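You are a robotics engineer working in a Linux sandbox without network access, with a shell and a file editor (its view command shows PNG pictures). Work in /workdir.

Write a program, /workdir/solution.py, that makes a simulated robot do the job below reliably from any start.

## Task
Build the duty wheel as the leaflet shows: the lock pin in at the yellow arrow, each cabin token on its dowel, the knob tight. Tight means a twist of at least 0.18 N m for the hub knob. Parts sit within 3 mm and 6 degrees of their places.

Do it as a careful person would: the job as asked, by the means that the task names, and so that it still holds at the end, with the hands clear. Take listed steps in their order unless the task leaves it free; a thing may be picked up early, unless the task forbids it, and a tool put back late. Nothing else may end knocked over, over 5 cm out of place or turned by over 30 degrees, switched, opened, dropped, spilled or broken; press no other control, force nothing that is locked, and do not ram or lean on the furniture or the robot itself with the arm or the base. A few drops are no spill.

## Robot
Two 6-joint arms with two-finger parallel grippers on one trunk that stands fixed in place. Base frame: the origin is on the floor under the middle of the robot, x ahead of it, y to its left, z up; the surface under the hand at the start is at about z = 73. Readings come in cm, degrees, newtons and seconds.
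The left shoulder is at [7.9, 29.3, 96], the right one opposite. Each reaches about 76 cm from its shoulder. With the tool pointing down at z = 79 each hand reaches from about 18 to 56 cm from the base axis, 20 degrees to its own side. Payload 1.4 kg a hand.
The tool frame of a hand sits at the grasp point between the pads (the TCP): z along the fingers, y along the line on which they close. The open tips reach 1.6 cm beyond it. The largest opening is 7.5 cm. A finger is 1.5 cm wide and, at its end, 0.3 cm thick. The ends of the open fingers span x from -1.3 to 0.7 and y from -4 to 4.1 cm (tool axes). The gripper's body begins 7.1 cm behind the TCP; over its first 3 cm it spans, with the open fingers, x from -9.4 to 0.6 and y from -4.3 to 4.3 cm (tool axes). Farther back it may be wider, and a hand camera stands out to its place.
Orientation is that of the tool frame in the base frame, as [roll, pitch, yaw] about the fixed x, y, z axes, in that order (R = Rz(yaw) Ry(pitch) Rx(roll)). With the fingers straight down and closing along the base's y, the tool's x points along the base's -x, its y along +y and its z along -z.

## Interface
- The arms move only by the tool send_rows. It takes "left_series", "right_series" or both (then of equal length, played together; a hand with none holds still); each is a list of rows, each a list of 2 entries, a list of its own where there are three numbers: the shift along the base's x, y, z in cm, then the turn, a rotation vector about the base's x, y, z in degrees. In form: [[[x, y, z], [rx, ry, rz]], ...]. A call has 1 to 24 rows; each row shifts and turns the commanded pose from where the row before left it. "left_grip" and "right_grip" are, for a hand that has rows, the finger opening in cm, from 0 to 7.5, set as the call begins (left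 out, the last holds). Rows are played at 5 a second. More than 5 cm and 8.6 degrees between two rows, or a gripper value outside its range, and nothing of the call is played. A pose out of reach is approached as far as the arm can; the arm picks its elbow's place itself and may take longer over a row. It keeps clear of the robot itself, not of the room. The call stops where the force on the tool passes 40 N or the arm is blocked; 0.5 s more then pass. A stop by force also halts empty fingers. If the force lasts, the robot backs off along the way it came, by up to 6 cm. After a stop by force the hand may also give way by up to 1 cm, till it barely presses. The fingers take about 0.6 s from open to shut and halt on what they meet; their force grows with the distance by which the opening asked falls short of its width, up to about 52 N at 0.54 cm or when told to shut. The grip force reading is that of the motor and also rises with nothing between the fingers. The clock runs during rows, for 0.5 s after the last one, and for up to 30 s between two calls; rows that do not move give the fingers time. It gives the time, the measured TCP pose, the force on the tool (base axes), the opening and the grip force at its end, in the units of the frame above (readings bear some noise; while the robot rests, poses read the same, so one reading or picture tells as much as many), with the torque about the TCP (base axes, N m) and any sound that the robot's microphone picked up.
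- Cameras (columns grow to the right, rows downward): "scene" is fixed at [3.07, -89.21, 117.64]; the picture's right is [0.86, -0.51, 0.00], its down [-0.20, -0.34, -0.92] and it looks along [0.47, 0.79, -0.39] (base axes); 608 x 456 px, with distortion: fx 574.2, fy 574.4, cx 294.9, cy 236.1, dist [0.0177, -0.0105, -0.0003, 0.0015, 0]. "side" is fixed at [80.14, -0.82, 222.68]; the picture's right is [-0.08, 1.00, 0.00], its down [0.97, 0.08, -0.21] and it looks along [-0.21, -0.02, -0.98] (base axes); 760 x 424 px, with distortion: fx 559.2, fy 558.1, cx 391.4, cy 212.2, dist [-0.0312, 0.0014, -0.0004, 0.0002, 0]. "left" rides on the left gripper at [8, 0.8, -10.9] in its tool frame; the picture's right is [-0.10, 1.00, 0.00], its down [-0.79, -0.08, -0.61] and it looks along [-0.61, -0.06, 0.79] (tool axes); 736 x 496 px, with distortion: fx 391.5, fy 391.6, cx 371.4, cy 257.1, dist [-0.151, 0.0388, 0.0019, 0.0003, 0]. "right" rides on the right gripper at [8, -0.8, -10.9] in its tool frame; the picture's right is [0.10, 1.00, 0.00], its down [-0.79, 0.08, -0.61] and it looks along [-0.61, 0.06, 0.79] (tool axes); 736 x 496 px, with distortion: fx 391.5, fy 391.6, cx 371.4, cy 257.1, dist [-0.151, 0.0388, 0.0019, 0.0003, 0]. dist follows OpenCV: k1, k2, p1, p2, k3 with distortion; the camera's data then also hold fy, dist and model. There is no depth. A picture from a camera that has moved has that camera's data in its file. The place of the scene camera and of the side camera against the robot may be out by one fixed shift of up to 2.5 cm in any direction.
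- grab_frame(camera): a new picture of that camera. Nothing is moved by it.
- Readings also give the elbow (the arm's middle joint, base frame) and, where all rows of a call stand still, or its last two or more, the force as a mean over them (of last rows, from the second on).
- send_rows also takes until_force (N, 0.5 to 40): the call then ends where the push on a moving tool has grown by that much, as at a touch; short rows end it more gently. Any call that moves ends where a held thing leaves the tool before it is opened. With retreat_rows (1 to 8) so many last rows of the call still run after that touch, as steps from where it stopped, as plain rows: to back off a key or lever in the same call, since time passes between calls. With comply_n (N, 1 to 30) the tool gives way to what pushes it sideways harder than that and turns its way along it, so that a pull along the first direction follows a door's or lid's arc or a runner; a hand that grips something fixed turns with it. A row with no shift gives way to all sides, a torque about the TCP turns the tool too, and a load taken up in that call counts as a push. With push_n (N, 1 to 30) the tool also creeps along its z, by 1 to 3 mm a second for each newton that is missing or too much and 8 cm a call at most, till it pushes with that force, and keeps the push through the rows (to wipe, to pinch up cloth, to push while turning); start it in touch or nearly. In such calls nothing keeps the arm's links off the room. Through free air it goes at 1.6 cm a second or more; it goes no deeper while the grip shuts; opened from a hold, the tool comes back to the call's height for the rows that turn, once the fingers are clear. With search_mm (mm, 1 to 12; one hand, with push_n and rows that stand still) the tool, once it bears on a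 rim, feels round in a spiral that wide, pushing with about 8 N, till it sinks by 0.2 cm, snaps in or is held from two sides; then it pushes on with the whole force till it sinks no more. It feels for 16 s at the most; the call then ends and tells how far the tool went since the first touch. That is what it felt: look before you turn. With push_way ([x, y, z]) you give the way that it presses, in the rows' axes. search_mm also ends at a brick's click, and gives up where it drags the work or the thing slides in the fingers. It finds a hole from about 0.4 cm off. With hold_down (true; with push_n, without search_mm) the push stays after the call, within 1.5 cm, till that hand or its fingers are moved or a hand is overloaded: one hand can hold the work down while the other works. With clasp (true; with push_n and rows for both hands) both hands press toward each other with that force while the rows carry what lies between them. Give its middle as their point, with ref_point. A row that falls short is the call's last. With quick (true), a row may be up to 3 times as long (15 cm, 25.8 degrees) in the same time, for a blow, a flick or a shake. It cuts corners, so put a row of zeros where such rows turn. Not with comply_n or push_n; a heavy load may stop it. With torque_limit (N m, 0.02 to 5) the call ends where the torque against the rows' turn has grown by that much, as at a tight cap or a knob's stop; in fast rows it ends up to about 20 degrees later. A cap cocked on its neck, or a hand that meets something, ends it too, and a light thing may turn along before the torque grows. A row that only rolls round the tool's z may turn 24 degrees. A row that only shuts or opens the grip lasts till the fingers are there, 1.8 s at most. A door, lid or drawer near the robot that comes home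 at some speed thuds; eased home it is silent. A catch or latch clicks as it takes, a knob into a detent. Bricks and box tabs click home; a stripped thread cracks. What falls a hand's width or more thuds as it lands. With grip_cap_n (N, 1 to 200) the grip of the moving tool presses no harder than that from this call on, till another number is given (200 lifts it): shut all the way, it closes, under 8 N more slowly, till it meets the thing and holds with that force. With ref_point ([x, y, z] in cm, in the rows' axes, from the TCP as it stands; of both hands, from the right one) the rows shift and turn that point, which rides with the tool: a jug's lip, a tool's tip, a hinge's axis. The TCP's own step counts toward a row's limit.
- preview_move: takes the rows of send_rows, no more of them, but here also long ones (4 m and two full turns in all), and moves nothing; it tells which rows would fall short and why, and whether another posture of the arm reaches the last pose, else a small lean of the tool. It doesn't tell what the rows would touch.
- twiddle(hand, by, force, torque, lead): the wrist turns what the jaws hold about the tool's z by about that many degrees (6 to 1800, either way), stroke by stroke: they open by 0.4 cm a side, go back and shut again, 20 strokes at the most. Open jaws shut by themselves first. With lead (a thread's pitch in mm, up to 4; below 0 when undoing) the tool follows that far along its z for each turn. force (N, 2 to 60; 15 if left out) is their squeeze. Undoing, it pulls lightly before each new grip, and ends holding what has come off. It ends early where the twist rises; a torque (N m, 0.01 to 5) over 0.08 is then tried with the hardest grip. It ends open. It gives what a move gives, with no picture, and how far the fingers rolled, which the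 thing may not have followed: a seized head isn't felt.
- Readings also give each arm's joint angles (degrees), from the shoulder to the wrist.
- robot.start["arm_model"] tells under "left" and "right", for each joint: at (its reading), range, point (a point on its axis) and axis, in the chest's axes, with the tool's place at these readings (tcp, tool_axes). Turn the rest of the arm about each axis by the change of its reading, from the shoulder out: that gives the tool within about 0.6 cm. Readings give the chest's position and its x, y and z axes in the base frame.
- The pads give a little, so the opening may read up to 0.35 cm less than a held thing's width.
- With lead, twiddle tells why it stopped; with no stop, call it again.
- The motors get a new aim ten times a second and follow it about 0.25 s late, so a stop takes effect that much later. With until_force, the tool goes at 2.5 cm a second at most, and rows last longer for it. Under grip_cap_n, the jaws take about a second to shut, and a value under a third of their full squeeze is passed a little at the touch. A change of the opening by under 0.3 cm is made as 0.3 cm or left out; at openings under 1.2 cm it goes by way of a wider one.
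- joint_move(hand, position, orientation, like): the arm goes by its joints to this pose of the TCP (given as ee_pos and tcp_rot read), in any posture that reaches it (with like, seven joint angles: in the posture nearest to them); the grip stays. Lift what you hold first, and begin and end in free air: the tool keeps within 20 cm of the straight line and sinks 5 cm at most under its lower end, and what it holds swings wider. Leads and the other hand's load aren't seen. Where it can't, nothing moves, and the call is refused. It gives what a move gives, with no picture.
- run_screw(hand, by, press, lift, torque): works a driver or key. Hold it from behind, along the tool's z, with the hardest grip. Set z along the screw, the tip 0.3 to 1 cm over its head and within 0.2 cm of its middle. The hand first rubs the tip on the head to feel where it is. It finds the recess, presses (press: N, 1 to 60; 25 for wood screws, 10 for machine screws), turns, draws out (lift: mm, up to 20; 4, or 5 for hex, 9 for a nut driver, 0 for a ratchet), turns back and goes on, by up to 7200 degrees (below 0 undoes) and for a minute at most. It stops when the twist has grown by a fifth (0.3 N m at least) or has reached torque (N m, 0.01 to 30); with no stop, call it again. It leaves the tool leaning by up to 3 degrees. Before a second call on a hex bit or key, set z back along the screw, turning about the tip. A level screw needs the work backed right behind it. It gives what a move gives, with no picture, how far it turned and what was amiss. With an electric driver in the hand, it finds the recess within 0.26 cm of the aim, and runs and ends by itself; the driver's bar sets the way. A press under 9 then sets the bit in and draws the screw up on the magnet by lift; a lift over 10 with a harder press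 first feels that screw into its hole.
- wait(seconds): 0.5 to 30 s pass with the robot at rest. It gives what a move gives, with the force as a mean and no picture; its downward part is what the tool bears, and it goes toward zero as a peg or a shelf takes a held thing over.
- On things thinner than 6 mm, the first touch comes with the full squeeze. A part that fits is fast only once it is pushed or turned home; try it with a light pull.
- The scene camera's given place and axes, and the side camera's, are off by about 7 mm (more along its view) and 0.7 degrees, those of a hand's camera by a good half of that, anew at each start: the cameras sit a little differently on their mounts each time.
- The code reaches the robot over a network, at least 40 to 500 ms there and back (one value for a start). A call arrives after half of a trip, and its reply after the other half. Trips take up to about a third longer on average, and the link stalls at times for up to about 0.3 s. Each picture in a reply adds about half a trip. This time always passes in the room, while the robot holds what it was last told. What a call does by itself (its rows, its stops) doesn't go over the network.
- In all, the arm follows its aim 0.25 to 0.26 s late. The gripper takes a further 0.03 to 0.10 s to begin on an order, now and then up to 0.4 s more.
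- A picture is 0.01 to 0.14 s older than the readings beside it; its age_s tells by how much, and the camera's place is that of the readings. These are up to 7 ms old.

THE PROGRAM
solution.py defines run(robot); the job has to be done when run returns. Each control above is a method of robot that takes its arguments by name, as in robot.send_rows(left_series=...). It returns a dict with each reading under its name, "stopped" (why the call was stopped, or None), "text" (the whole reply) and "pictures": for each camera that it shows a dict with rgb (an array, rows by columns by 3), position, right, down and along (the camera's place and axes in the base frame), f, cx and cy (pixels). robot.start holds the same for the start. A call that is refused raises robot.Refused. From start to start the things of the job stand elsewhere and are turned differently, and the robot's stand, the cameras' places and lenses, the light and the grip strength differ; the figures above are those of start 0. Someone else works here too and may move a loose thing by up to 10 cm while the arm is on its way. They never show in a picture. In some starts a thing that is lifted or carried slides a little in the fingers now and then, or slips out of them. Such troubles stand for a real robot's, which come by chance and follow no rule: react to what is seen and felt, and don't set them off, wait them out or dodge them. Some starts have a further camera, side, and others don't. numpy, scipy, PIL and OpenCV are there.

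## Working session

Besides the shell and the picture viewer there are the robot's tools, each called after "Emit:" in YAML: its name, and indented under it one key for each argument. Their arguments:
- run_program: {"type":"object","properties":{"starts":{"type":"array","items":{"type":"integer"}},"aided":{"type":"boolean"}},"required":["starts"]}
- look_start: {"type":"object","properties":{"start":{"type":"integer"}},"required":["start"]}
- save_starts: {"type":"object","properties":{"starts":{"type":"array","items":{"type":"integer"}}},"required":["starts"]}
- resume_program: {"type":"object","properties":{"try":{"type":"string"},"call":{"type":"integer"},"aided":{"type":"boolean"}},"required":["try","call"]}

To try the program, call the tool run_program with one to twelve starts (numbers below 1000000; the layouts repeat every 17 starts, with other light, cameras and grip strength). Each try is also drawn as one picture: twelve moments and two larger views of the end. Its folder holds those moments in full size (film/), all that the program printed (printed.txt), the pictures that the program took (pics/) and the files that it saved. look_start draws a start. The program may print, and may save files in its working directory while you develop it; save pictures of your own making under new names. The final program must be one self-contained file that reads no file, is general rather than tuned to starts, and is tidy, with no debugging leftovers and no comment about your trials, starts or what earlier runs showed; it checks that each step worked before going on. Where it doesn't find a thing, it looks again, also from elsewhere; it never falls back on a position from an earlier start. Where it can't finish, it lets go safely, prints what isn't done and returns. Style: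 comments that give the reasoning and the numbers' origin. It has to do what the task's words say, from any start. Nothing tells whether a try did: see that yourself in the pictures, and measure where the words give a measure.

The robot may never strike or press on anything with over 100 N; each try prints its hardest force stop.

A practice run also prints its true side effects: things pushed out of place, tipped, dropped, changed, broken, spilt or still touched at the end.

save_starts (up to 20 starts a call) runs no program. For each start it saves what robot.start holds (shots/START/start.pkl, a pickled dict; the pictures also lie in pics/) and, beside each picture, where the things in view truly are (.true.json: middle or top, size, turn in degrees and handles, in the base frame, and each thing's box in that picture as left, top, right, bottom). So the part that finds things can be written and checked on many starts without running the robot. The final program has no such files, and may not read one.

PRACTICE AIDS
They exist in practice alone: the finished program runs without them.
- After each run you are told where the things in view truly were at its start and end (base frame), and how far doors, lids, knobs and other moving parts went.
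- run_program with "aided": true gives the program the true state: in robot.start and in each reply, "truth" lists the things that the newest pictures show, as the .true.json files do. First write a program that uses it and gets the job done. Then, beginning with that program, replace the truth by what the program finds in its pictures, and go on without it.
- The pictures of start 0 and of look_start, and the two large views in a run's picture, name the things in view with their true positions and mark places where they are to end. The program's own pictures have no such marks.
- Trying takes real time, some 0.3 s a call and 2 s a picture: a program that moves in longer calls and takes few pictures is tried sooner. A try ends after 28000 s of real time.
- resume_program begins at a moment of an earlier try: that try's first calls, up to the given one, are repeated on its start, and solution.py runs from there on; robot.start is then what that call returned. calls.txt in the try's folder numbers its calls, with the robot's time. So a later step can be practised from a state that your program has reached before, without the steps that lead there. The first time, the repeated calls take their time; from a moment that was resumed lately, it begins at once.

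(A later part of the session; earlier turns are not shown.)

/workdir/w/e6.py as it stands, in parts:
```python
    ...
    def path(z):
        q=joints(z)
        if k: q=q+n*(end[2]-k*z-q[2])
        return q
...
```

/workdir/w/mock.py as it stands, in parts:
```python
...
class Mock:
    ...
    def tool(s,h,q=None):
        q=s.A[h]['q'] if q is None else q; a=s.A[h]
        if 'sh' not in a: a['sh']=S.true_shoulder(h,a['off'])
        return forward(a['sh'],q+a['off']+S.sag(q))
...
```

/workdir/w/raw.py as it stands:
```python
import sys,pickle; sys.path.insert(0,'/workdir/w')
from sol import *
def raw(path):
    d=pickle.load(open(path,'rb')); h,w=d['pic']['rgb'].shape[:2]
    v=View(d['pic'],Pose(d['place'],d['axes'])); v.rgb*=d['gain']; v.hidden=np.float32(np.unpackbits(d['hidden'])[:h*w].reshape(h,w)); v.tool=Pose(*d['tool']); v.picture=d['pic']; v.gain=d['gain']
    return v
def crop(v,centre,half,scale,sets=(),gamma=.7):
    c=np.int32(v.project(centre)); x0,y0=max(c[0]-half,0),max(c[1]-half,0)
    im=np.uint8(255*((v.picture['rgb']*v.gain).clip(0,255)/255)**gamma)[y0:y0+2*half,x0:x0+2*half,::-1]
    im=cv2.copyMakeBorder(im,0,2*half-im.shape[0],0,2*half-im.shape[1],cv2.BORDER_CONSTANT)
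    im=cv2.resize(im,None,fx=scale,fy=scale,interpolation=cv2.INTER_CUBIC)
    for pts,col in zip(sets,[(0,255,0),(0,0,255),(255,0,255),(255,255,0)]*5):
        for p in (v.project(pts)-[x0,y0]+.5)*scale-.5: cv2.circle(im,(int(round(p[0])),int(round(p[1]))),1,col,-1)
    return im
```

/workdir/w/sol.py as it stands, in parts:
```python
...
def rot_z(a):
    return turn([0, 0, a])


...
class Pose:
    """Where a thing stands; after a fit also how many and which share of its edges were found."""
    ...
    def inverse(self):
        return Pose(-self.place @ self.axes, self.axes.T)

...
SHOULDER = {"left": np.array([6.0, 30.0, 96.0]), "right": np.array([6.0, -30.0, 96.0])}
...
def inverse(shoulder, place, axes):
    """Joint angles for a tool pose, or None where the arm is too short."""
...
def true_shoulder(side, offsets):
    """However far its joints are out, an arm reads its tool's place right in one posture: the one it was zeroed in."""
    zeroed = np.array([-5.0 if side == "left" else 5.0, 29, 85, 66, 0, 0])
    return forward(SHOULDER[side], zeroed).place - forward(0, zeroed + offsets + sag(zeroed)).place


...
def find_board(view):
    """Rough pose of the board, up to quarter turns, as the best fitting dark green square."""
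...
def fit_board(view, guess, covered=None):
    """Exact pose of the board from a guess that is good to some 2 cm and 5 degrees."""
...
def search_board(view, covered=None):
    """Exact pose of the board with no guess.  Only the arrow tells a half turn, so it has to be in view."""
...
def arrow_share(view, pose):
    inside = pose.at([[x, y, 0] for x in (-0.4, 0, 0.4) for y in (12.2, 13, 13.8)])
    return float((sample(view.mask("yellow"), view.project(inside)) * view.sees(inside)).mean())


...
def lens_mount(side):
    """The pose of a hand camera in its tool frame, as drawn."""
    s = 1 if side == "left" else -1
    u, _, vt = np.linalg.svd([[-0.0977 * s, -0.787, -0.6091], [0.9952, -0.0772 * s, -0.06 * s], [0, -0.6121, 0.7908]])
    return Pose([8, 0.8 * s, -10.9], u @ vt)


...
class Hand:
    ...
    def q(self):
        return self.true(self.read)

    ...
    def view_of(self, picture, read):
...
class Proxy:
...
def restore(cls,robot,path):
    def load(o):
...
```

Emit:
run_program:
  starts: [68,69,70,71,73,74,78,79,80,81,82,84]

```text
start 68: the program ran to its end; ended at 916 s after 455 calls; force stops 0; side effects: none; picture: runs/036_start68/film.png
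truly, at the start (base frame, cm): duty board middle [58.4, -7.9, 76.2], turned -89.0 degrees; spacer ring middle [76.3, 38.5, 73.4], turned 67.0 degrees; brass collar middle [60.7, 11.9, 73.4], turned -41.0 degrees; dowel disc middle [48.6, -40.0, 74.2], turned 155.0 degrees; lock pin middle [65.2, -39.7, 75.7], turned -122.0 degrees; blue cabin token middle [42.1, 24.1, 73.7], turned -107.0 degrees; yellow cabin token middle [51.4, 14.2, 73.7], turned 142.0 degrees; red cabin token middle [32.9, 30.6, 73.7], turned -29.0 degrees; green cabin token middle [32.8, 10.3, 73.7], turned 84.0 degrees; purple cabin token middle [47.4, 34.0, 73.7], turned 19.0 degrees; orange cabin token middle [42.3, 14.8, 73.7], turned -143.0 degrees; hub knob middle [58.6, 30.4, 74.1], turned -72.0 degrees; pin holder middle [67.5, -28.0, 74.6], turned -90.0 degrees
truly, at the end (base frame, cm): duty board middle [58.3, -7.9, 76.2], turned -89.0 degrees; spacer ring middle [58.4, -7.8, 74.8], turned 27.0 degrees; brass collar middle [58.4, -7.8, 78.1], turned -58.0 degrees; dowel disc middle [58.3, -7.9, 76.5], turned -88.0 degrees; lock pin middle [66.9, -7.6, 76.2], turned -93.0 degrees; blue cabin token middle [64.2, -11.0, 76.8], turned -149.0 degrees; yellow cabin token middle [58.6, -14.4, 76.8], turned 114.0 degrees; red cabin token middle [52.8, -11.3, 76.8], turned -102.0 degrees; green cabin token middle [52.5, -4.8, 76.8], turned 56.0 degrees; purple cabin token middle [58.1, -1.2, 76.8], turned -20.0 degrees; orange cabin token middle [64.0, -4.3, 76.8], turned 179.0 degrees; hub knob middle [58.3, -7.9, 79.6], turned -128.0 degrees; pin holder middle [67.5, -28.0, 74.6], turned -90.0 degrees
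The knob was tightened to a reading of 0.48 N m.
The duty wheel is built.

start 69: the program ran to its end; ended at 1045 s after 465 calls; force stops 0; side effects: none; picture: runs/036_start69/film.png
truly, at the start (base frame, cm): duty board middle [52.7, 2.6, 76.2], turned -91.0 degrees; spacer ring middle [73.7, 32.6, 73.4], turned 6.0 degrees; brass collar middle [32.5, 27.2, 73.4], turned 87.0 degrees; dowel disc middle [37.3, -33.7, 74.2], turned 74.0 degrees; lock pin middle [55.0, -27.4, 75.7], turned 79.0 degrees; blue cabin token middle [21.6, 30.7, 73.7], turned 139.0 degrees; yellow cabin token middle [47.1, 24.9, 73.7], turned -80.0 degrees; red cabin token middle [42.8, 41.1, 73.7], turned 168.0 degrees; green cabin token middle [31.4, 12.2, 73.7], turned -136.0 degrees; purple cabin token middle [65.3, 41.0, 73.7], turned 123.0 degrees; orange cabin token middle [54.9, 23.6, 73.7], turned -94.0 degrees; hub knob middle [57.0, 48.8, 74.1], turned -147.0 degrees; pin holder middle [62.5, -18.0, 74.6], turned -90.0 degrees
truly, at the end (base frame, cm): duty board middle [52.6, 2.9, 76.2], turned -91.0 degrees; spacer ring middle [52.7, 2.9, 74.8], turned -24.0 degrees; brass collar middle [52.6, 2.9, 78.1], turned 61.0 degrees; dowel disc middle [52.7, 2.9, 76.5], turned -92.0 degrees; lock pin middle [61.2, 2.6, 76.2], turned 108.0 degrees; blue cabin token middle [58.3, -0.5, 76.8], turned 80.0 degrees; yellow cabin token middle [52.5, -3.7, 76.8], turned -111.0 degrees; red cabin token middle [46.8, -0.2, 76.8], turned 111.0 degrees; green cabin token middle [47.0, 6.3, 76.8], turned -133.0 degrees; purple cabin token middle [52.9, 9.5, 76.8], turned 88.0 degrees; orange cabin token middle [58.4, 6.1, 76.8], turned -112.0 degrees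; hub knob middle [52.6, 2.9, 79.6], turned 152.0 degrees; pin holder middle [62.5, -18.0, 74.6], turned -90.0 degrees
The knob was tightened to a reading of 0.42 N m.
The duty wheel is built.

start 70: the program ran to its end; ended at 911 s after 452 calls; force stops 0; side effects: none; picture: runs/036_start70/film.png
truly, at the start (base frame, cm): duty board middle [52.5, -6.0, 76.2], turned -90.0 degrees; spacer ring middle [57.6, 21.3, 73.4], turned 173.0 degrees; brass collar middle [64.7, 15.9, 73.4], turned 176.0 degrees; dowel disc middle [42.9, -39.9, 74.2], turned -119.0 degrees; lock pin middle [62.4, -23.4, 75.7], turned -3.0 degrees; blue cabin token middle [27.0, 21.1, 73.7], turned 122.0 degrees; yellow cabin token middle [48.7, 17.1, 73.7], turned -90.0 degrees; red cabin token middle [24.7, 31.1, 73.7], turned -136.0 degrees; green cabin token middle [30.1, 11.8, 73.7], turned -118.0 degrees; purple cabin token middle [51.7, 37.3, 73.7], turned -148.0 degrees; orange cabin token middle [39.4, 30.6, 73.7], turned 54.0 degrees; hub knob middle [61.9, 37.4, 74.1], turned -34.0 degrees
truly, at the end (base frame, cm): duty board middle [52.5, -6.0, 76.2], turned -90.0 degrees; spacer ring middle [52.5, -6.0, 74.8], turned 145.0 degrees; brass collar middle [52.5, -6.0, 78.1], turned 150.0 degrees; dowel disc middle [52.5, -6.0, 76.5], turned -91.0 degrees; lock pin middle [61.1, -6.0, 76.2], turned 7.0 degrees; blue cabin token middle [58.1, -9.3, 76.8], turned 74.0 degrees; yellow cabin token middle [52.4, -12.5, 76.8], turned -122.0 degrees; red cabin token middle [46.7, -9.1, 76.8], turned 105.0 degrees; green cabin token middle [46.9, -2.5, 76.8], turned -144.0 degrees; purple cabin token middle [52.7, 0.7, 76.8], turned 169.0 degrees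; orange cabin token middle [58.3, -2.7, 76.8], turned 20.0 degrees; hub knob middle [52.5, -6.0, 79.6], turned -103.0 degrees; pin holder middle [62.5, -28.0, 74.6], turned -90.0 degrees
Trouble: the yellow has been moved.
The knob was tightened to a reading of 0.45 N m.
The duty wheel is built.

start 71: the program ran to its end; ended at 527 s after 186 calls; force stops 0; side effects: none; picture: runs/036_start71/film.png
truly, at the start (base frame, cm): duty board middle [52.8, 3.7, 76.2], turned -91.0 degrees; spacer ring middle [27.9, 15.7, 73.4], turned -156.0 degrees; brass collar middle [56.3, 33.6, 73.4], turned 130.0 degrees; dowel disc middle [41.3, -30.3, 74.2], turned -17.0 degrees; lock pin middle [68.7, -14.4, 75.7], turned 37.0 degrees; blue cabin token middle [33.4, 37.2, 73.7], turned -115.0 degrees; yellow cabin token middle [49.0, 24.8, 73.7], turned -86.0 degrees; red cabin token middle [36.3, 49.5, 73.7], turned 162.0 degrees; green cabin token middle [30.3, 27.1, 73.7], turned -175.0 degrees; purple cabin token middle [50.7, 44.5, 73.7], turned 28.0 degrees; orange cabin token middle [46.5, 36.1, 73.7], turned -128.0 degrees; hub knob middle [58.2, 45.0, 74.1], turned 120.0 degrees; pin holder middle [62.5, -18.0, 74.6], turned -90.0 degrees
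truly, at the end (base frame, cm): duty board middle [55.8, 3.4, 76.2], turned -91.0 degrees; spacer ring middle [55.8, 3.3, 74.9], turned -132.0 degrees; brass collar middle [56.3, 33.6, 73.4], turned 130.0 degrees; dowel disc middle [41.3, -30.3, 74.2], turned -17.0 degrees; lock pin middle [68.7, -14.4, 75.7], turned 37.0 degrees; blue cabin token middle [33.4, 37.2, 73.7], turned -115.0 degrees; yellow cabin token middle [49.0, 24.8, 73.7], turned -86.0 degrees; red cabin token middle [36.3, 49.5, 73.7], turned 162.0 degrees; green cabin token middle [30.3, 27.1, 73.7], turned -175.0 degrees; purple cabin token middle [50.7, 44.5, 73.7], turned 28.0 degrees; orange cabin token middle [46.5, 36.1, 73.7], turned -128.0 degrees; hub knob middle [58.2, 45.0, 74.1], turned 120.0 degrees
Trouble: the board is not where it was.
Trouble: the board is nowhere to be seen.
Trouble: the board is nowhere to be seen.
Trouble: the board is nowhere to be seen.
Not done: the disc is not on, the pin is not on, the blue is not on, the yellow is not on, the red is not on, the green is not on, the purple is not on, the orange is not on, the collar is not on, the knob is not on, the knob is not tight.

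start 73: the program ran to its end; ended at 1038 s after 462 calls; force stops 0; side effects: none; picture: runs/036_start73/film.png
truly, at the start (base frame, cm): duty board middle [52.0, 7.5, 76.2], turned -90.0 degrees; spacer ring middle [72.3, 36.2, 73.4], turned -161.0 degrees; brass collar middle [55.7, 36.0, 73.4], turned -111.0 degrees; dowel disc middle [44.5, -27.0, 74.2], turned 68.0 degrees; lock pin middle [68.3, -14.2, 75.7], turned -19.0 degrees; blue cabin token middle [42.4, 42.9, 73.7], turned 50.0 degrees; yellow cabin token middle [50.9, 27.7, 73.7], turned -89.0 degrees; red cabin token middle [25.5, 44.8, 73.7], turned -17.0 degrees; green cabin token middle [32.1, 32.7, 73.7], turned 80.0 degrees; purple cabin token middle [55.8, 45.5, 73.7], turned 172.0 degrees; orange cabin token middle [39.4, 33.4, 73.7], turned -73.0 degrees; hub knob middle [63.1, 51.5, 74.1], turned -172.0 degrees; pin holder middle [62.5, -18.0, 74.6], turned -90.0 degrees
truly, at the end (base frame, cm): duty board middle [51.9, 7.6, 76.2], turned -90.0 degrees; spacer ring middle [51.9, 7.6, 74.8], turned 177.0 degrees; brass collar middle [51.9, 7.6, 78.1], turned -145.0 degrees; dowel disc middle [51.9, 7.6, 76.5], turned -89.0 degrees; lock pin middle [60.4, 7.6, 76.2], turned 4.0 degrees; blue cabin token middle [57.7, 4.4, 76.8], turned 21.0 degrees; yellow cabin token middle [52.0, 0.9, 76.8], turned -117.0 degrees; red cabin token middle [46.2, 4.2, 76.8], turned -122.0 degrees; green cabin token middle [46.1, 10.8, 76.8], turned 48.0 degrees; purple cabin token middle [51.8, 14.2, 76.8], turned 133.0 degrees; orange cabin token middle [57.5, 11.0, 76.8], turned -100.0 degrees; hub knob middle [51.9, 7.6, 79.6], turned 128.0 degrees; pin holder middle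 [62.5, -18.0, 74.6], turned -90.0 degrees
The knob was tightened to a reading of 0.46 N m.
The duty wheel is built.

start 74: the program ran to its end; ended at 1188 s after 497 calls; force stops 0; side effects: none; picture: runs/036_start74/film.png
truly, at the start (base frame, cm): duty board middle [45.9, -4.9, 76.2], turned -3.0 degrees; spacer ring middle [40.3, 17.3, 73.4], turned -38.0 degrees; brass collar middle [66.6, 11.1, 73.4], turned -92.0 degrees; dowel disc middle [38.2, -39.1, 74.2], turned -50.0 degrees; lock pin middle [65.2, -16.8, 75.7], turned 39.0 degrees; blue cabin token middle [24.9, 17.4, 73.7], turned 168.0 degrees; yellow cabin token middle [49.6, 17.0, 73.7], turned 3.0 degrees; red cabin token middle [29.4, 29.0, 73.7], turned -71.0 degrees; green cabin token middle [32.6, 17.4, 73.7], turned 105.0 degrees; purple cabin token middle [50.2, 32.0, 73.7], turned 31.0 degrees; orange cabin token middle [56.9, 20.5, 73.7], turned -93.0 degrees; hub knob middle [57.9, 35.2, 74.1], turned -97.0 degrees; pin holder middle [62.5, -28.0, 74.6], turned -90.0 degrees
truly, at the end (base frame, cm): duty board middle [45.8, -4.7, 76.2], turned -3.0 degrees; spacer ring middle [45.8, -4.7, 74.8], turned -58.0 degrees; brass collar middle [45.9, -4.7, 78.1], turned -118.0 degrees; dowel disc middle [45.9, -4.7, 76.5], turned -4.0 degrees; lock pin middle [46.3, 3.8, 76.2], turned 67.0 degrees; blue cabin token middle [49.5, 0.7, 76.8], turned -150.0 degrees; yellow cabin token middle [52.4, -5.2, 76.8], turned -18.0 degrees; red cabin token middle [48.8, -10.6, 76.8], turned -116.0 degrees; green cabin token middle [42.2, -10.2, 76.8], turned 69.0 degrees; purple cabin token middle [39.3, -4.3, 76.8], turned -24.0 degrees; orange cabin token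 middle [42.9, 1.2, 76.8], turned -82.0 degrees; hub knob middle [45.8, -4.7, 79.6], turned -168.0 degrees; pin holder middle [62.5, -28.0, 74.6], turned -90.0 degrees
Trouble: the right arm was stopped: stopped in row 8 (right hand): the held thing left the tool; the commanded pose is now the measured one.
Trouble: the left arm was stopped: stopped in row 8 (left hand): the held thing left the tool; the commanded pose is now the measured one.
Trouble: the purple has been moved.
Trouble: the right hand does not get to its place.
Trouble: the right hand does not get to its place.
Trouble: the right hand does not get to its place.
Trouble: the right hand does not get to its place.
The knob was tightened to a reading of 0.45 N m.
The duty wheel is built.

start 78: the program ran to its end; ended at 977 s after 456 calls; force stops 0; side effects: none; picture: runs/036_start78/film.png
truly, at the start (base frame, cm): duty board middle [52.5, 4.0, 76.2], turned -90.0 degrees; spacer ring middle [30.2, 30.3, 73.4], turned -33.0 degrees; brass collar middle [46.8, 40.6, 73.4], turned -109.0 degrees; dowel disc middle [40.8, -26.8, 74.2], turned 34.0 degrees; lock pin middle [60.2, -29.6, 75.7], turned -173.0 degrees; blue cabin token middle [40.3, 32.9, 73.7], turned -80.0 degrees; yellow cabin token middle [52.6, 26.2, 73.7], turned -80.0 degrees; red cabin token middle [30.1, 44.1, 73.7], turned 57.0 degrees; green cabin token middle [27.4, 18.4, 73.7], turned -179.0 degrees; purple cabin token middle [52.9, 43.0, 73.7], turned -168.0 degrees; orange cabin token middle [55.5, 34.1, 73.7], turned 152.0 degrees; hub knob middle [65.3, 38.9, 74.1], turned -153.0 degrees
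truly, at the end (base frame, cm): duty board middle [52.4, 4.2, 76.2], turned -90.0 degrees; spacer ring middle [52.5, 4.1, 74.8], turned -30.0 degrees; brass collar middle [52.5, 4.2, 78.1], turned -155.0 degrees; dowel disc middle [52.5, 4.1, 76.5], turned -90.0 degrees; lock pin middle [61.1, 4.1, 76.2], turned -141.0 degrees; blue cabin token middle [58.2, 0.8, 76.8], turned -95.0 degrees; yellow cabin token middle [52.5, -2.4, 76.8], turned -111.0 degrees; red cabin token middle [46.7, 0.9, 76.8], turned -21.0 degrees; green cabin token middle [46.8, 7.4, 76.8], turned 151.0 degrees; purple cabin token middle [52.5, 10.7, 76.8], turned 150.0 degrees; orange cabin token middle [58.2, 7.5, 76.8], turned 123.0 degrees; hub knob middle [52.4, 4.2, 79.6], turned 148.0 degrees; pin holder middle [62.5, -18.0, 74.6], turned -90.0 degrees
The knob was tightened to a reading of 0.46 N m.
The duty wheel is built.

start 79: the program ran to its end; ended at 1135 s after 482 calls; force stops 0; side effects: none; picture: runs/036_start79/film.png
truly, at the start (base frame, cm): duty board middle [57.5, -6.0, 76.2], turned -90.0 degrees; spacer ring middle [33.2, 1.7, 73.4], turned 17.0 degrees; brass collar middle [33.6, 8.9, 73.4], turned -120.0 degrees; dowel disc middle [51.9, -45.3, 74.2], turned -162.0 degrees; lock pin middle [75.7, -14.7, 75.7], turned -70.0 degrees; blue cabin token middle [43.2, 23.3, 73.7], turned -110.0 degrees; yellow cabin token middle [50.9, 15.3, 73.7], turned -153.0 degrees; red cabin token middle [27.9, 32.2, 73.7], turned -84.0 degrees; green cabin token middle [36.3, 16.1, 73.7], turned 171.0 degrees; purple cabin token middle [60.3, 42.9, 73.7], turned 166.0 degrees; orange cabin token middle [58.5, 19.5, 73.7], turned -177.0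 degrees; hub knob middle [46.8, 30.7, 74.1], turned 130.0 degrees; pin holder middle [67.5, -28.0, 74.6], turned -90.0 degrees
truly, at the end (base frame, cm): duty board middle [57.6, -6.0, 76.2], turned -90.0 degrees; spacer ring middle [57.6, -6.0, 74.8], turned -8.0 degrees; brass collar middle [57.6, -6.0, 78.1], turned -150.0 degrees; dowel disc middle [57.6, -6.0, 76.5], turned -91.0 degrees; lock pin middle [66.2, -6.1, 76.2], turned -27.0 degrees; blue cabin token middle [63.3, -9.4, 76.8], turned -146.0 degrees; yellow cabin token middle [57.4, -12.6, 76.8], turned -180.0 degrees; red cabin token middle [51.9, -9.1, 76.8], turned 168.0 degrees; green cabin token middle [51.9, -2.5, 76.8], turned 145.0 degrees; purple cabin token middle [57.8, 0.6, 76.8], turned 123.0 degrees; orange cabin token middle [63.4, -2.8, 76.8], turned 164.0 degrees; hub knob middle [57.6, -6.0, 79.6], turned 72.0 degrees; pin holder middle [67.5, -28.0, 74.6], turned -90.0 degrees
The knob was tightened to a reading of 0.43 N m.
The duty wheel is built.

start 80: the program ran to its end; ended at 981 s after 413 calls; force stops 0; side effects: none; picture: runs/036_start80/film.png
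truly, at the start (base frame, cm): duty board middle [49.2, -0.1, 76.2], turned -4.0 degrees; spacer ring middle [63.3, 28.0, 73.4], turned -83.0 degrees; brass collar middle [59.6, 20.3, 73.4], turned -110.0 degrees; dowel disc middle [41.9, -33.0, 74.2], turned -24.0 degrees; lock pin middle [60.8, -25.8, 76.3], turned -94.0 degrees; blue cabin token middle [32.6, 20.5, 73.7], turned -73.0 degrees; yellow cabin token middle [52.1, 20.4, 73.7], turned 32.0 degrees; red cabin token middle [25.7, 36.7, 73.7], turned -46.0 degrees; green cabin token middle [36.2, 30.9, 73.7], turned 25.0 degrees; purple cabin token middle [47.3, 45.2, 73.7], turned 168.0 degrees; orange cabin token middle [50.6, 31.2, 73.7], turned -60.0 degrees; hub knob middle [56.4, 38.9, 74.1], turned 156.0 degrees; pin holder middle [60.8, -25.8, 74.6], turned -94.0 degrees
truly, at the end (base frame, cm): duty board middle [49.2, 0.0, 76.2], turned -4.0 degrees; spacer ring middle [49.2, -0.1, 74.8], turned -110.0 degrees; brass collar middle [49.2, 0.0, 78.1], turned -136.0 degrees; dowel disc middle [49.2, -0.1, 76.5], turned -3.0 degrees; lock pin middle [49.7, 8.5, 76.2], turned -57.0 degrees; blue cabin token middle [52.8, 5.5, 76.8], turned -80.0 degrees; yellow cabin token middle [55.8, -0.4, 76.8], turned 12.0 degrees; red cabin token middle [52.2, -6.0, 76.8], turned -152.0 degrees; green cabin token middle [45.6, -5.6, 76.8], turned -21.0 degrees; purple cabin token middle [42.6, 0.3, 76.8], turned 104.0 degrees; orange cabin token middle [46.2, 5.9, 76.8], turned -54.0 degrees; hub knob middle [49.2, 0.0, 79.6], turned 83.0 degrees; pin holder middle [60.8, -25.8, 74.6], turned -94.0 degrees
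The knob was tightened to a reading of 0.41 N m.
The duty wheel is built.

start 81: the program ran to its end; ended at 982 s after 500 calls; force stops 0; side effects: none; picture: runs/036_start81/film.png
truly, at the start (base frame, cm): duty board middle [51.8, -5.4, 76.2], turned -92.0 degrees; spacer ring middle [59.2, 23.5, 73.4], turned -14.0 degrees; brass collar middle [22.5, 2.9, 73.4], turned 167.0 degrees; dowel disc middle [48.7, -45.4, 74.2], turned 17.0 degrees; lock pin middle [74.2, -33.6, 75.7], turned 121.0 degrees; blue cabin token middle [31.9, 17.0, 73.7], turned -98.0 degrees; yellow cabin token middle [51.1, 14.4, 73.7], turned -94.0 degrees; red cabin token middle [43.6, 44.3, 73.7], turned 169.0 degrees; green cabin token middle [39.1, 17.8, 73.7], turned -122.0 degrees; purple cabin token middle [38.0, 28.5, 73.7], turned -64.0 degrees; orange cabin token middle [50.6, 25.9, 73.7], turned -61.0 degrees; hub knob middle [62.8, 34.5, 74.1], turned -111.0 degrees; pin holder middle [62.5, -28.0, 74.6], turned -90.0 degrees
truly, at the end (base frame, cm): duty board middle [51.6, -5.4, 76.2], turned -92.0 degrees; spacer ring middle [51.6, -5.4, 74.8], turned -45.0 degrees; brass collar middle [51.5, -5.4, 78.1], turned -127.0 degrees; dowel disc middle [51.5, -5.4, 76.5], turned -92.0 degrees; lock pin middle [60.1, -5.7, 76.2], turned 177.0 degrees; blue cabin token middle [57.1, -9.0, 76.8], turned -136.0 degrees; yellow cabin token middle [51.3, -12.0, 76.8], turned -120.0 degrees; red cabin token middle [45.7, -8.4, 76.8], turned 102.0 degrees; green cabin token middle [46.0, -1.8, 76.8], turned -141.0 degrees; purple cabin token middle [51.9, 1.2, 76.8], turned -95.0 degrees; orange cabin token middle [57.4, -2.4, 76.8], turned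 -89.0 degrees; hub knob middle [51.6, -5.4, 79.6], turned -170.0 degrees; pin holder middle [62.5, -28.0, 74.6], turned -90.0 degrees
The knob was tightened to a reading of 0.51 N m.
The duty wheel is built.

start 82: the program ran to its end; ended at 1024 s after 461 calls; force stops 0; side effects: none; picture: runs/036_start82/film.png
truly, at the start (base frame, cm): duty board middle [52.5, -6.0, 76.2], turned -90.0 degrees; spacer ring middle [64.6, 29.8, 73.4], turned -145.0 degrees; brass collar middle [24.2, 7.6, 73.4], turned 168.0 degrees; dowel disc middle [48.0, -35.5, 74.2], turned -20.0 degrees; lock pin middle [67.8, -24.2, 75.7], turned -129.0 degrees; blue cabin token middle [38.4, 26.7, 73.7], turned 126.0 degrees; yellow cabin token middle [51.9, 15.2, 73.7], turned -53.0 degrees; red cabin token middle [45.0, 35.8, 73.7], turned -133.0 degrees; green cabin token middle [32.3, 14.3, 73.7], turned 14.0 degrees; purple cabin token middle [55.3, 31.7, 73.7], turned 124.0 degrees; orange cabin token middle [46.4, 24.3, 73.7], turned -31.0 degrees; hub knob middle [61.6, 17.0, 74.1], turned -87.0 degrees; pin holder middle [62.5, -28.0, 74.6], turned -90.0 degrees
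truly, at the end (base frame, cm): duty board middle [52.4, -5.9, 76.2], turned -90.0 degrees; spacer ring middle [52.4, -5.9, 74.8], turned 172.0 degrees; brass collar middle [52.4, -5.9, 78.1], turned 119.0 degrees; dowel disc middle [52.4, -5.9, 76.5], turned -91.0 degrees; lock pin middle [61.0, -6.0, 76.2], turned -113.0 degrees; blue cabin token middle [58.0, -9.3, 76.8], turned 67.0 degrees; yellow cabin token middle [52.3, -12.5, 76.8], turned -80.0 degrees; red cabin token middle [46.7, -9.1, 76.8], turned 172.0 degrees; green cabin token middle [46.7, -2.6, 76.8], turned -14.0 degrees; purple cabin token middle [52.5, 0.7, 76.8], turned 89.0 degrees; orange cabin token middle [58.2, -2.7, 76.8], turned -56.0 degrees; hub knob middle [52.4, -5.9, 79.6], turned -136.0 degrees; pin holder middle [62.5, -28.0, 74.6], turned -90.0 degrees
The knob was tightened to a reading of 0.45 N m.
The duty wheel is built.

start 84: the program ran to its end; ended at 940 s after 449 calls; force stops 0; side effects: none; picture: runs/036_start84/film.png
truly, at the start (base frame, cm): duty board middle [37.5, -15.7, 76.2], turned 98.0 degrees; spacer ring middle [64.1, 0.3, 73.4], turned -133.0 degrees; brass collar middle [32.6, 15.8, 73.4], turned 122.0 degrees; dowel disc middle [44.8, -51.1, 74.2], turned -166.0 degrees; lock pin middle [64.9, -20.9, 75.7], turned 96.0 degrees; blue cabin token middle [51.9, 25.5, 73.7], turned -132.0 degrees; yellow cabin token middle [53.7, 7.6, 73.7], turned -72.0 degrees; red cabin token middle [26.4, 24.6, 73.7], turned 49.0 degrees; green cabin token middle [32.9, 9.6, 73.7], turned -99.0 degrees; purple cabin token middle [55.5, 36.6, 73.7], turned -108.0 degrees; orange cabin token middle [40.8, 11.2, 73.7], turned -161.0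 degrees; hub knob middle [68.9, 29.7, 74.1], turned -101.0 degrees; pin holder middle [62.5, -33.0, 74.6], turned -90.0 degrees
truly, at the end (base frame, cm): duty board middle [37.6, -15.6, 76.2], turned 98.0 degrees; spacer ring middle [37.6, -15.6, 74.8], turned -135.0 degrees; brass collar middle [37.5, -15.6, 78.1], turned 85.0 degrees; dowel disc middle [37.6, -15.6, 76.5], turned 99.0 degrees; lock pin middle [29.1, -16.8, 76.2], turned 144.0 degrees; blue cabin token middle [31.5, -13.2, 76.8], turned 146.0 degrees; yellow cabin token middle [36.6, -9.1, 76.8], turned -98.0 degrees; red cabin token middle [42.7, -11.5, 76.8], turned 6.0 degrees; green cabin token middle [43.7, -18.0, 76.8], turned -137.0 degrees; purple cabin token middle [38.6, -22.2, 76.8], turned -174.0 degrees; orange cabin token middle [32.4, -19.8, 76.8], turned 155.0 degrees; hub knob middle [37.6, -15.6, 79.6], turned 174.0 degrees; pin holder middle [62.5, -33.0, 74.6], turned -90.0 degrees
Trouble: the disc is not where it was.
The knob was tightened to a reading of 0.50 N m.
The duty wheel is built.
```

```bash
cd /workdir; cut -c1-200 runs/036_start71/trace.txt; ls runs/036_start71/dbg | grep jpg | tr '\n' ' '
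```

```text
[0 0s] CHECKPOINT find_parts1
[52 112s] calibration [3, 3] [0.07 0.07 0.05 0.07 0.06 0.16] [ 2.36 -0.77  1.61  1.29 -0.19  1.03] [ 2.84  0.05 -3.1  -0.82 -0.14 -3.2 ]
[52 112s] calibration [5, 7] [0.68 0.09 0.04 0.22 0.1  0.21] [ 2.72 -1.16  1.57  1.71 -0.12 -0.11] [ 3.09 -0.58 -1.25 -1.9  -0.11 -4.35]
[52 112s] calibration [7, 7] [0.43 0.31 0.09 0.33 0.11 0.23] [ 4.21 -0.94  2.98 -0.03  0.05 -3.42] [ 1.24 -0.53 -1.27 -1.94 -0.11 -4.35]
[52 112s] CHECKPOINT put_spacer1
[52 112s] ===== spacer 1.76 left 20 -49.62 -26.03 None
[54 132s] far [28.6  14.46 72.99] 0.83
[56 136s] near [28.46 14.71 73.24] 0.59 miss [-0.03  0.19  0.42] J3 152
[58 140s] near [28.45 14.68 73.26] 0.58 miss [ 0.22 -0.02  0.01] J3 152
[60 144s] near [28.45 14.71 73.25] 0.60 miss [ 0.07 -0.04  0.01] J3 152
[61 146s] grip 4.73 44.60
[64 153s]   held [ 0.02 -0.05  0.01] up [ 0.15 -0.27] 0.93 101
[64 153s]   at [-2.97 -0.62  8.26] lean 0.67 wheel [57.97  4.23 74.32] 0.57 0.94 205 F [-6.1, 2.5, -0.7] J3 55
[66 158s]   held [ 0.02 -0.05  0.01] up [ 0.15 -0.27] 0.97 106
[66 158s]   at [ 0.07 -0.11  6.  ] lean 0.89 wheel [58.12  4.3  74.34] 0.75 0.92 166 F [-5.6, 2.9, -0.1] J3 43
[68 162s]   held [ 0.02 -0.05  0.01] up [ 0.15 -0.27] 0.97 106
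[68 162s]   at [ 0.8  -0.58  5.02] lean 1.93 wheel [58.16  4.31 74.29] 0.72 0.88 161 F [0.2, -0.1, 4.0] J3 41
[68 162s] MISSED
[70 166s]   held [ 0.02 -0.05  0.01] up [ 0.15 -0.27] 0.94 103
[70 166s]   at [ 0.52 -0.36  6.09] lean 1.13 wheel [58.12  4.34 74.35] 0.76 0.90 176 F [-6.7, 2.9, -0.6] J3 39
[72 171s]   held [ 0.02 -0.05  0.01] up [ 0.15 -0.27] 0.90 98
[72 171s]   at [-0.38  0.09  5.84] lean 0.61 wheel [58.16  4.27 74.32] 0.58 0.91 159 F [-3.2, 2.1, 0.6] J3 41
[74 175s]   held [ 0.02 -0.05  0.01] up [ 0.15 -0.27] 0.93 101
[74 175s]   at [-0.12 -0.04  5.71] lean 0.43 wheel [58.18  4.24 74.32] 0.63 0.90 157 F [-3.5, 2.9, 0.2] J3 40
[76 180s]   held [ 0.02 -0.05  0.01] up [ 0.15 -0.27] 0.88 96
[76 180s]   at [ 0.19 -0.1   4.19] lean 0.35 wheel [58.13  4.27 74.3 ] 0.70 0.86 141 F [-0.9, -0.8, 1.5] J3 43
[78 182s]   held [ 0.02 -0.05  0.01] up [ 0.15 -0.27] 0.94 103
[78 182s]   at [ 0.11 -0.07  3.82] lean 0.22 wheel [58.03  4.07 74.24] 0.47 0.86 138 F [-2.7, 1.0, 4.4] J3 43
[80 185s]   held [ 0.02 -0.05  0.01] up [ 0.15 -0.27] 0.85 93
[80 185s]   at [ 0.04 -0.09  2.72] lean 0.06 wheel [58.05  4.25 74.29] 0.57 0.82 122 F [0.0, -0.3, 1.5] J3 45
[82 188s]   held [ 0.02 -0.05  0.01] up [ 0.15 -0.27] 0.62 68
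[82 188s]   at [ 0.1  -0.06 -0.08] lean 0.15 wheel [57.9   4.16 74.29] 0.55 0.85 122 F [-1.8, 1.1, 3.1] J3 47
[86 194s] done spacer [-0.01  0.01  0.04] 0.04 0.76 0.78
[86 194s] CHECKPOINT put_disc1
[86 194s] ===== disc 2.08 right 40 40.77 28.23 None
[92 215s] TROUBLE the board is not where it was
[125 324s] TROUBLE the board is nowhere to be seen
[155 423s] TROUBLE the board is nowhere to be seen
[185 522s] TROUBLE the board is nowhere to be seen
[186 527s] GIVE UP
0054.jpg 0056.jpg 0058.jpg 0060.jpg 0064.jpg 0066.jpg 0068.jpg 0070.jpg 0072.jpg 0074.jpg 0076.jpg 0078.jpg 0080.jpg 0082.jpg 0086.jpg 0092.jpg 
```

```bash
cd /workdir && grep -n -B6 -A12 TROUBLE runs/036_start74/trace.txt | grep -v held | cut -c1-190 | head -120
```

```text
24-[75 174s] CHECKPOINT put_disc1
25-[75 174s] ===== disc 0.27 right 8 -16.94 27.86 None
26-[81 193s] far [ 38.41 -39.49  73.03] 0.98
27-[83 197s] near [ 38.42 -39.33  72.78] 0.95 miss [ 0.19  0.21 -0.11] J3 119
28-[85 202s] near [ 38.41 -39.32  72.75] 0.90 miss [-0.01 -0.1   0.06] J3 119
29-[86 204s] grip 3.13 40.70
31-[92 218s] CHECKPOINT put_disc2
32-[94 221s] ===== disc 0.27 right 8 0.79 33.57 None
33-[99 232s] far [ 45.66 -29.69  73.71] 0.98
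34-[101 236s] near [ 45.58 -29.43  73.45] 0.94 miss [ 0.12  0.18 -0.2 ] J3 101
35-[103 241s] near [ 45.58 -29.43  73.42] 0.88 miss [ 0.03  0.03 -0.03] J3 102
36-[104 243s] grip 3.16 40.70
38-[107 249s]   at [-0.4   0.2   6.79] lean 1.79 wheel [45.84 -4.56 74.2 ] 0.42 0.97 257 F [-3.9, -1.3, -1.2] J3 63
40-[109 253s]   at [-0.04 -0.1   4.56] lean 0.22 wheel [45.84 -4.56 74.2 ] 0.42 0.97 257 F [0.0, -0.1, -0.9] J3 65
42-[111 257s]   at [ 0.02 -0.02  2.72] lean 0.20 wheel [45.84 -4.56 74.2 ] 0.42 0.97 257 F [0.6, 0.0, -0.9] J3 68
--
110-[206 458s] CHECKPOINT put_green1
111-[206 458s] ===== green 1.01 left 20 -25.81 -48.85 None
112-[209 466s] far [32.61 17.24 72.72] 1.00
113-[211 470s] near [32.79 17.43 72.58] 0.73 miss [0.4  0.18 0.23] J3 142
114-[213 475s] near [32.79 17.46 72.58] 0.76 miss [ 0.01  0.05 -0.02] J3 142
115-[214 477s] grip 4.06 41.20
117-[219 488s] CHECKPOINT put_green2
118-[221 492s] done green [-0. -0. -0.] 1.70 0.00 0.00
119-[223 496s] done green [ 0. -0. -0.] 1.70 0.00 0.00
120-[226 505s] done green [-0.  0. -0.] 1.70 0.00 0.00
121-[228 509s] done green [0. 0. 0.] 1.70 0.00 0.00
122-[230 513s] ===== green 1.02 right 20 60.23 29.38 None
123-[233 523s] far [33.68 17.07 73.05] 1.00
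124-[235 527s] near [33.57 17.22 73.04] 1.00 miss [-0.09  0.43  0.39] J3 59
125-[237 532s] near [33.59 17.22 73.03] 1.00 miss [0.29 0.11 0.27] J3 60
126-[239 536s] near [33.58 17.2  73.04] 0.99 miss [-0.09 -0.18  0.2 ] J3 60
127-[241 540s] near [33.61 17.23 73.05] 0.99 miss [0.16 0.05 0.28] J3 60
128-[243 544s] near [33.58 17.21 73.04] 1.00 miss [-0.17  0.    0.04] J3 59
--
141-[257 576s]   at [-0.07 -0.03  0.05] lean 2.04 wheel [45.83 -4.6  74.15] 1.88 0.97 268 F [-0.1, -0.9, 4.0] J3 111
142-[261 582s] done green [0. 0. 0.] 1.70 1.00 1.00
143-[261 582s] CHECKPOINT put_purple1
144-[261 582s] ===== purple 0.53 left 8 3.34 -46.68 None
145-[264 590s] far [50.35 31.91 72.68] 0.99
146:[266 595s] TROUBLE the purple has been moved
147-[268 599s] CHECKPOINT put_purple2
148-[268 599s] ===== purple 0.96 left 20 4.44 -46.68 None
149-[270 602s] far [59.79 29.27 72.6 ] 0.99
150-[272 606s] near [59.79 29.6  72.6 ] 0.99 miss [ 0.08  0.45 -0.27] J3 64
151-[274 611s] near [59.82 29.59 72.59] 1.00 miss [ 0.04 -0.06 -0.08] J3 66
152-[275 613s] grip 4.08 40.70
154-[278 621s]   at [0.21 0.22 3.92] lean 1.27 wheel [46.   -5.04 74.24] 0.32 0.97 362 F [-2.0, 2.5, 1.0] J3 84
156-[280 625s]   at [-0.07  0.04  1.54] lean 0.38 wheel [46.06 -4.9  74.21] 0.07 0.97 360 F [-0.6, -0.5, 0.5] J3 88
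158-[282 630s]   at [-0.03  0.01 -0.02] lean 0.61 wheel [46.09 -4.94 74.19] 0.40 0.97 358 F [-0.8, -0.6, 2.9] J3 88
--
201-[340 752s]   at [ 0.02 -0.07  0.73] lean 0.17 wheel [46.06 -4.91 74.14] 0.30 0.95 635 F [-1.2, 0.1, 6.8] J3 63
202-[344 758s] done knob [ 0.    0.   -0.01] 4.79 0.89 0.90
203-[344 758s] CHECKPOINT tighten_knob1
204-[344 758s] screw right 8 -66.99 133.01
205-[347 769s] done knob [-0.04 -0.04  0.04] 4.84 0.80 0.81
206:[352 789s] TROUBLE the right hand does not get to its place
207-[354 793s] CHECKPOINT tighten_knob2
208-[354 793s] screw right 8 -66.02 133.98
209-[356 795s] done knob [-0.03 -0.05  0.03] 4.85 0.77 0.82
210:[361 815s] TROUBLE the right hand does not get to its place
211-[363 819s] CHECKPOINT tighten_knob3
212-[363 819s] screw right 15 -65.99 134.01
213-[365 822s] done knob [-0.04 -0.05  0.03] 4.88 0.53 0.56
214:[370 842s] TROUBLE the right hand does not get to its place
215-[372 845s] CHECKPOINT tighten_knob4
216-[372 845s] screw right 0 -66.41 133.59
217-[374 848s] done knob [-0.04 -0.03  0.01] 4.88 0.72 0.76
218:[379 868s] TROUBLE the right hand does not get to its place
219-[381 872s] CHECKPOINT tighten_knob5
220-[381 872s] screw left 20 -111.90 28.10
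221-[384 882s] done knob [-0.01 -0.06 -0.05] 4.82 0.65 0.67
222-[387 891s] done knob [ 0.05 -0.05 -0.02] 4.82 0.60 0.65
223-[387 891s]    miss [ 0.24  0.19 -0.03] board [46.18 -4.67 74.4 ] -2.56
224-[389 895s] grip 3.35 11.50
225-[390 900s]    stroke [0. 0. 0.] [-0.3  -0.14 -0.16] F [-4.4, 2.4, -0.7] T [0.07, 0.07, 0.06] 11.70
226-[392 902s] done knob [-0.02 -0.07  0.03] 4.81 0.73 0.73
227-[394 908s] done knob [ 0.03 -0.04 -0.01] 4.78 0.55 0.58
228-[394 908s]    miss [-0.28 -0.44  0.06] board [45.92 -4.92 74.4 ] -2.98
229-[395 911s] grip 3.31 8.70
230-[396 916s]    stroke [-0.36 -0.44  0.  ] [-0.29 -0.6  -0.12] F [-0.5, 0.2, 1.1] T [0.05, -0.08, 0.08] 8.70
```

```bash
cd /workdir && cat >> w/raw.py <<'E'
import json
from PIL import Image
def shot(job,path):
    """(hand, picture, read) from a run's pics/NNN_side.png"""
    j=json.load(open(path[:-4]+'.json')); j['rgb']=np.array(Image.open(path).convert('RGB'))
    h=job.hands[path.endswith('right.png')]
    u,_,vt=np.linalg.svd(np.c_[j['right'],j['down'],j['along']]); tool=Pose(j['position'],u@vt)*lens_mount(h.side).inverse()
    return h,j,inverse(SHOULDER[h.side],tool.place,tool.axes)
E
cat > /tmp/q9.py <<'E'
import sys,glob; sys.path.insert(0,'/workdir/w')
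from raw import *
job=restore(Job,None,'/workdir/runs/036_start71/state_put_disc1.pkl')
print(job.board.place,job.board.yaw)
fs=[f for f in sorted(glob.glob('/workdir/runs/036_start71/pics/*.png'))]
print(len(fs),[f.split('/')[-1][:-4] for f in fs[-28:]])
ims=[]
for f in fs[-25:-16]:
    h,p,read=shot(job,f); v=h.view_of(p,read); r=find_board(v); s=search_board(v)
    print(f[-14:],r and (r.place,r.yaw), s and (s.place,s.yaw,s.count))
    if r:
        fits=[fit_board(v,Pose(r.place,rot_z(a)@r.axes)) for a in range(0,360,90)]
        print('     ',[(q.count,round(q.share,2),round(arrow_share(v,q),2)) for q in fits])
    ims.append(cv2.resize(np.uint8(v.rgb.clip(0,255))[:,:,::-1],None,fx=.6,fy=.6))
cv2.imwrite('/workdir/w/a.png',np.vstack([np.hstack(ims[i:i+3]) for i in (0,3,6)]))
E
python /tmp/q9.py
```

```text
[58.18  3.99 74.4 ] -90.16238164988532
68 ['103_left', '105_left', '109_left', '117_right', '126_left', '131_right', '136_left', '141_right', '144_left', '148_right', '153_left', '157_right', '162_left', '167_right', '171_left', '176_right', '180_left', '183_right', '188_left', '192_right', '197_left', '201_right', '206_left', '210_right', '214_left', '217_right', '222_left', '226_right']
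/117_right.png (array([55. ,  3.5, 74.4]), 3.0000000000000004) (array([55.25,  3.85, 74.38]), -89.72543398223971, 0)
      [(95, 0.48, 0.0), (122, 0.73, 0.0), (100, 0.53, 0.0), (151, 0.86, 1.0)]
s/126_left.png (array([58. ,  3.5, 74.4]), 87.0) None
      [(268, 0.91, 0.0), (134, 0.41, 0.0), (287, 0.96, 0.11), (133, 0.41, 0.0)]
/131_right.png (array([55. ,  3.5, 74.4]), 0.0) (array([55.13,  3.53, 74.42]), -90.13460061985995, 0)
      [(123, 0.43, 0.0), (250, 0.93, 0.0), (132, 0.46, 0.0), (275, 0.99, 1.0)]
s/136_left.png (array([58.5,  4. , 74.4]), 87.0) (array([58.11,  3.66, 74.7 ]), -90.31366509482866, 0)
      [(263, 0.89, 0.0), (119, 0.37, 0.0), (297, 0.96, 1.0), (122, 0.38, 0.0)]
/141_right.png (array([55. ,  4. , 74.4]), 87.0) (array([55.09,  3.99, 74.5 ]), -89.84637386734622, 0)
      [(245, 0.81, 0.0), (136, 0.44, 0.0), (296, 0.98, 1.0), (142, 0.45, 0.0)]
s/144_left.png (array([57.5,  3.5, 74.4]), 87.0) (array([57.62,  3.47, 74.43]), -90.59797586369307, 0)
      [(248, 0.8, 0.0), (124, 0.4, 0.0), (300, 0.97, 1.0), (124, 0.41, 0.0)]
/148_right.png (array([55.5,  3.5, 74.4]), 87.0) (array([55.25,  3.46, 74.54]), -90.31555088647285, 0)
      [(255, 0.86, 0.0), (142, 0.5, 0.0), (281, 0.92, 1.0), (146, 0.51, 0.0)]
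s/153_left.png (array([58. ,  3.5, 74.4]), 87.0) (array([57.82,  3.45, 74.58]), -90.28359275663522, 0)
      [(291, 0.82, 0.0), (154, 0.44, 0.0), (344, 0.97, 1.0), (161, 0.46, 0.0)]
/157_right.png (array([55. ,  3.5, 74.4]), 87.0) (array([55.07,  3.44, 74.42]), -90.19150973307971, 0)
      [(266, 0.88, 0.0), (143, 0.45, 0.0), (306, 0.99, 1.0), (143, 0.44, 0.0)]
```

View /workdir/w/a.png

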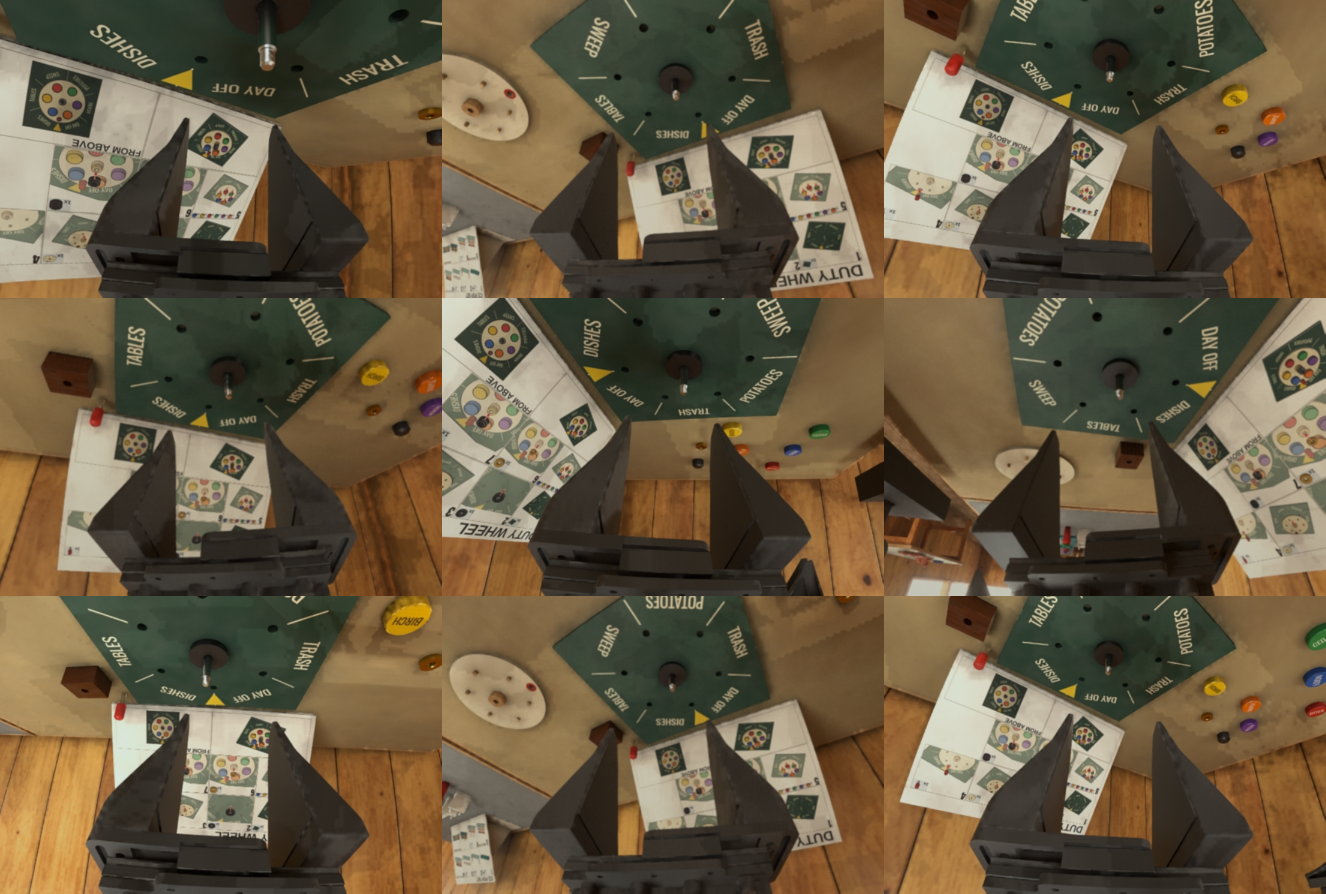

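```bash
cd /workdir && cat > /tmp/q10.py <<'E'
import sys,glob; sys.path.insert(0,'/workdir/w')
from raw import *
job=restore(Job,None,'/workdir/runs/036_start71/state_put_disc1.pkl')
for h in job.hands: h.offsets=np.zeros(6); h.shoulder=true_shoulder(h.side,h.offsets); h.lens=h.mount; h.opening=7.5
fs=[f for f in sorted(glob.glob('/workdir/runs/036_start71/pics/*.png')) if 'scene' not in f and 'side' not in f]
for f in fs[:25]:
    h,p,read=shot(job,f); v=h.view_of(p,read); s=search_board(v)
    print(f[-14:],read, s and (s.place,round(s.yaw,1)))
E
python /tmp/q10.py
```

```text
s/000_left.png [-12.94  16.43  83.73  79.11   0.66  12.33] None
/000_right.png [ 45.92  20.69  87.06  71.59   1.08 -44.93] (array([51.91,  3.64, 72.91]), -86.7)
s/005_left.png [-34.39  35.7   60.73  67.63   0.09   1.24] (array([53.12,  2.49, 75.07]), -90.9)
s/007_left.png [-42.19  50.73  44.93  73.17  16.94  57.44] (array([52.89,  2.44, 74.85]), -90.8)
s/010_left.png [-34.35  51.44  51.98  60.53   0.22   1.14] (array([52.98,  2.85, 74.73]), -90.7)
s/012_left.png [-28.42  53.5   38.47  78.94 -12.13 -53.82] (array([53.3 ,  2.85, 74.77]), -90.6)
s/016_left.png [-29.56  33.68  88.5   31.08 -10.45 -21.4 ] (array([55.78,  2.45, 75.37]), -90.8)
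s/018_left.png [-44.36   7.32 114.99  23.97  14.75  21.98] (array([55.75,  2.38, 75.87]), -90.6)
s/021_left.png [-16.73   5.16  94.06  80.92  -0.25  60.54] (array([56.6 ,  3.15, 75.57]), -90.9)
s/023_left.png [ 6.66 26.1  69.23 81.36  9.42 69.3 ] None
s/026_left.png [-0.9  35.62 59.08 64.16  0.04  0.86] (array([56.46,  3.42, 74.33]), -91.2)
s/028_left.png [-9.65  1.86 97.05 81.   -0.01  1.56] None
s/031_left.png [-12.64  25.77  69.14  81.8   -9.31 -68.83] (array([56.49,  2.95, 75.04]), -91.4)
s/033_left.png [ 32.21  24.43  73.05  80.58 -14.89 -85.39] (array([56.3 ,  5.23, 73.26]), -90.9)
/037_right.png [35.25 38.05 57.01 70.12  0.84 -1.12] (array([54.76,  2.36, 73.1 ]), -87.0)
/041_right.png [29.23 57.49 30.81 82.5  12.23 54.04] (array([55.38,  2.82, 73.53]), -87.2)
/045_right.png [34.63 53.07 47.59 62.19 -0.07 -0.68] None
/047_right.png [ 42.89  53.63  40.84  74.83 -17.27 -57.28] (array([55.29,  2.1 , 73.4 ]), -87.1)
/050_right.png [ 39.46  36.04  84.44  32.74 -11.19 -22.93] (array([55.65,  2.02, 72.97]), -87.6)
/053_right.png [ 25.58   7.08 114.95  23.68  13.16  19.39] (array([54.92,  2.48, 72.3 ]), -87.9)
/056_right.png [-19.72  49.14  42.46  76.57  28.07  66.71] None
/058_right.png [-26.1   22.77  73.16  80.28   9.23  69.06] (array([51.09,  4.85, 73.75]), -87.2)
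/061_right.png [ 10.39  23.53  74.78  79.14  -9.63 -70.06] None
/064_right.png [  1.   -14.38 111.83  82.27  -0.02 -61.21] None
/066_right.png [ -1.12  33.08  60.27  83.25 -14.52 -73.48] None
```

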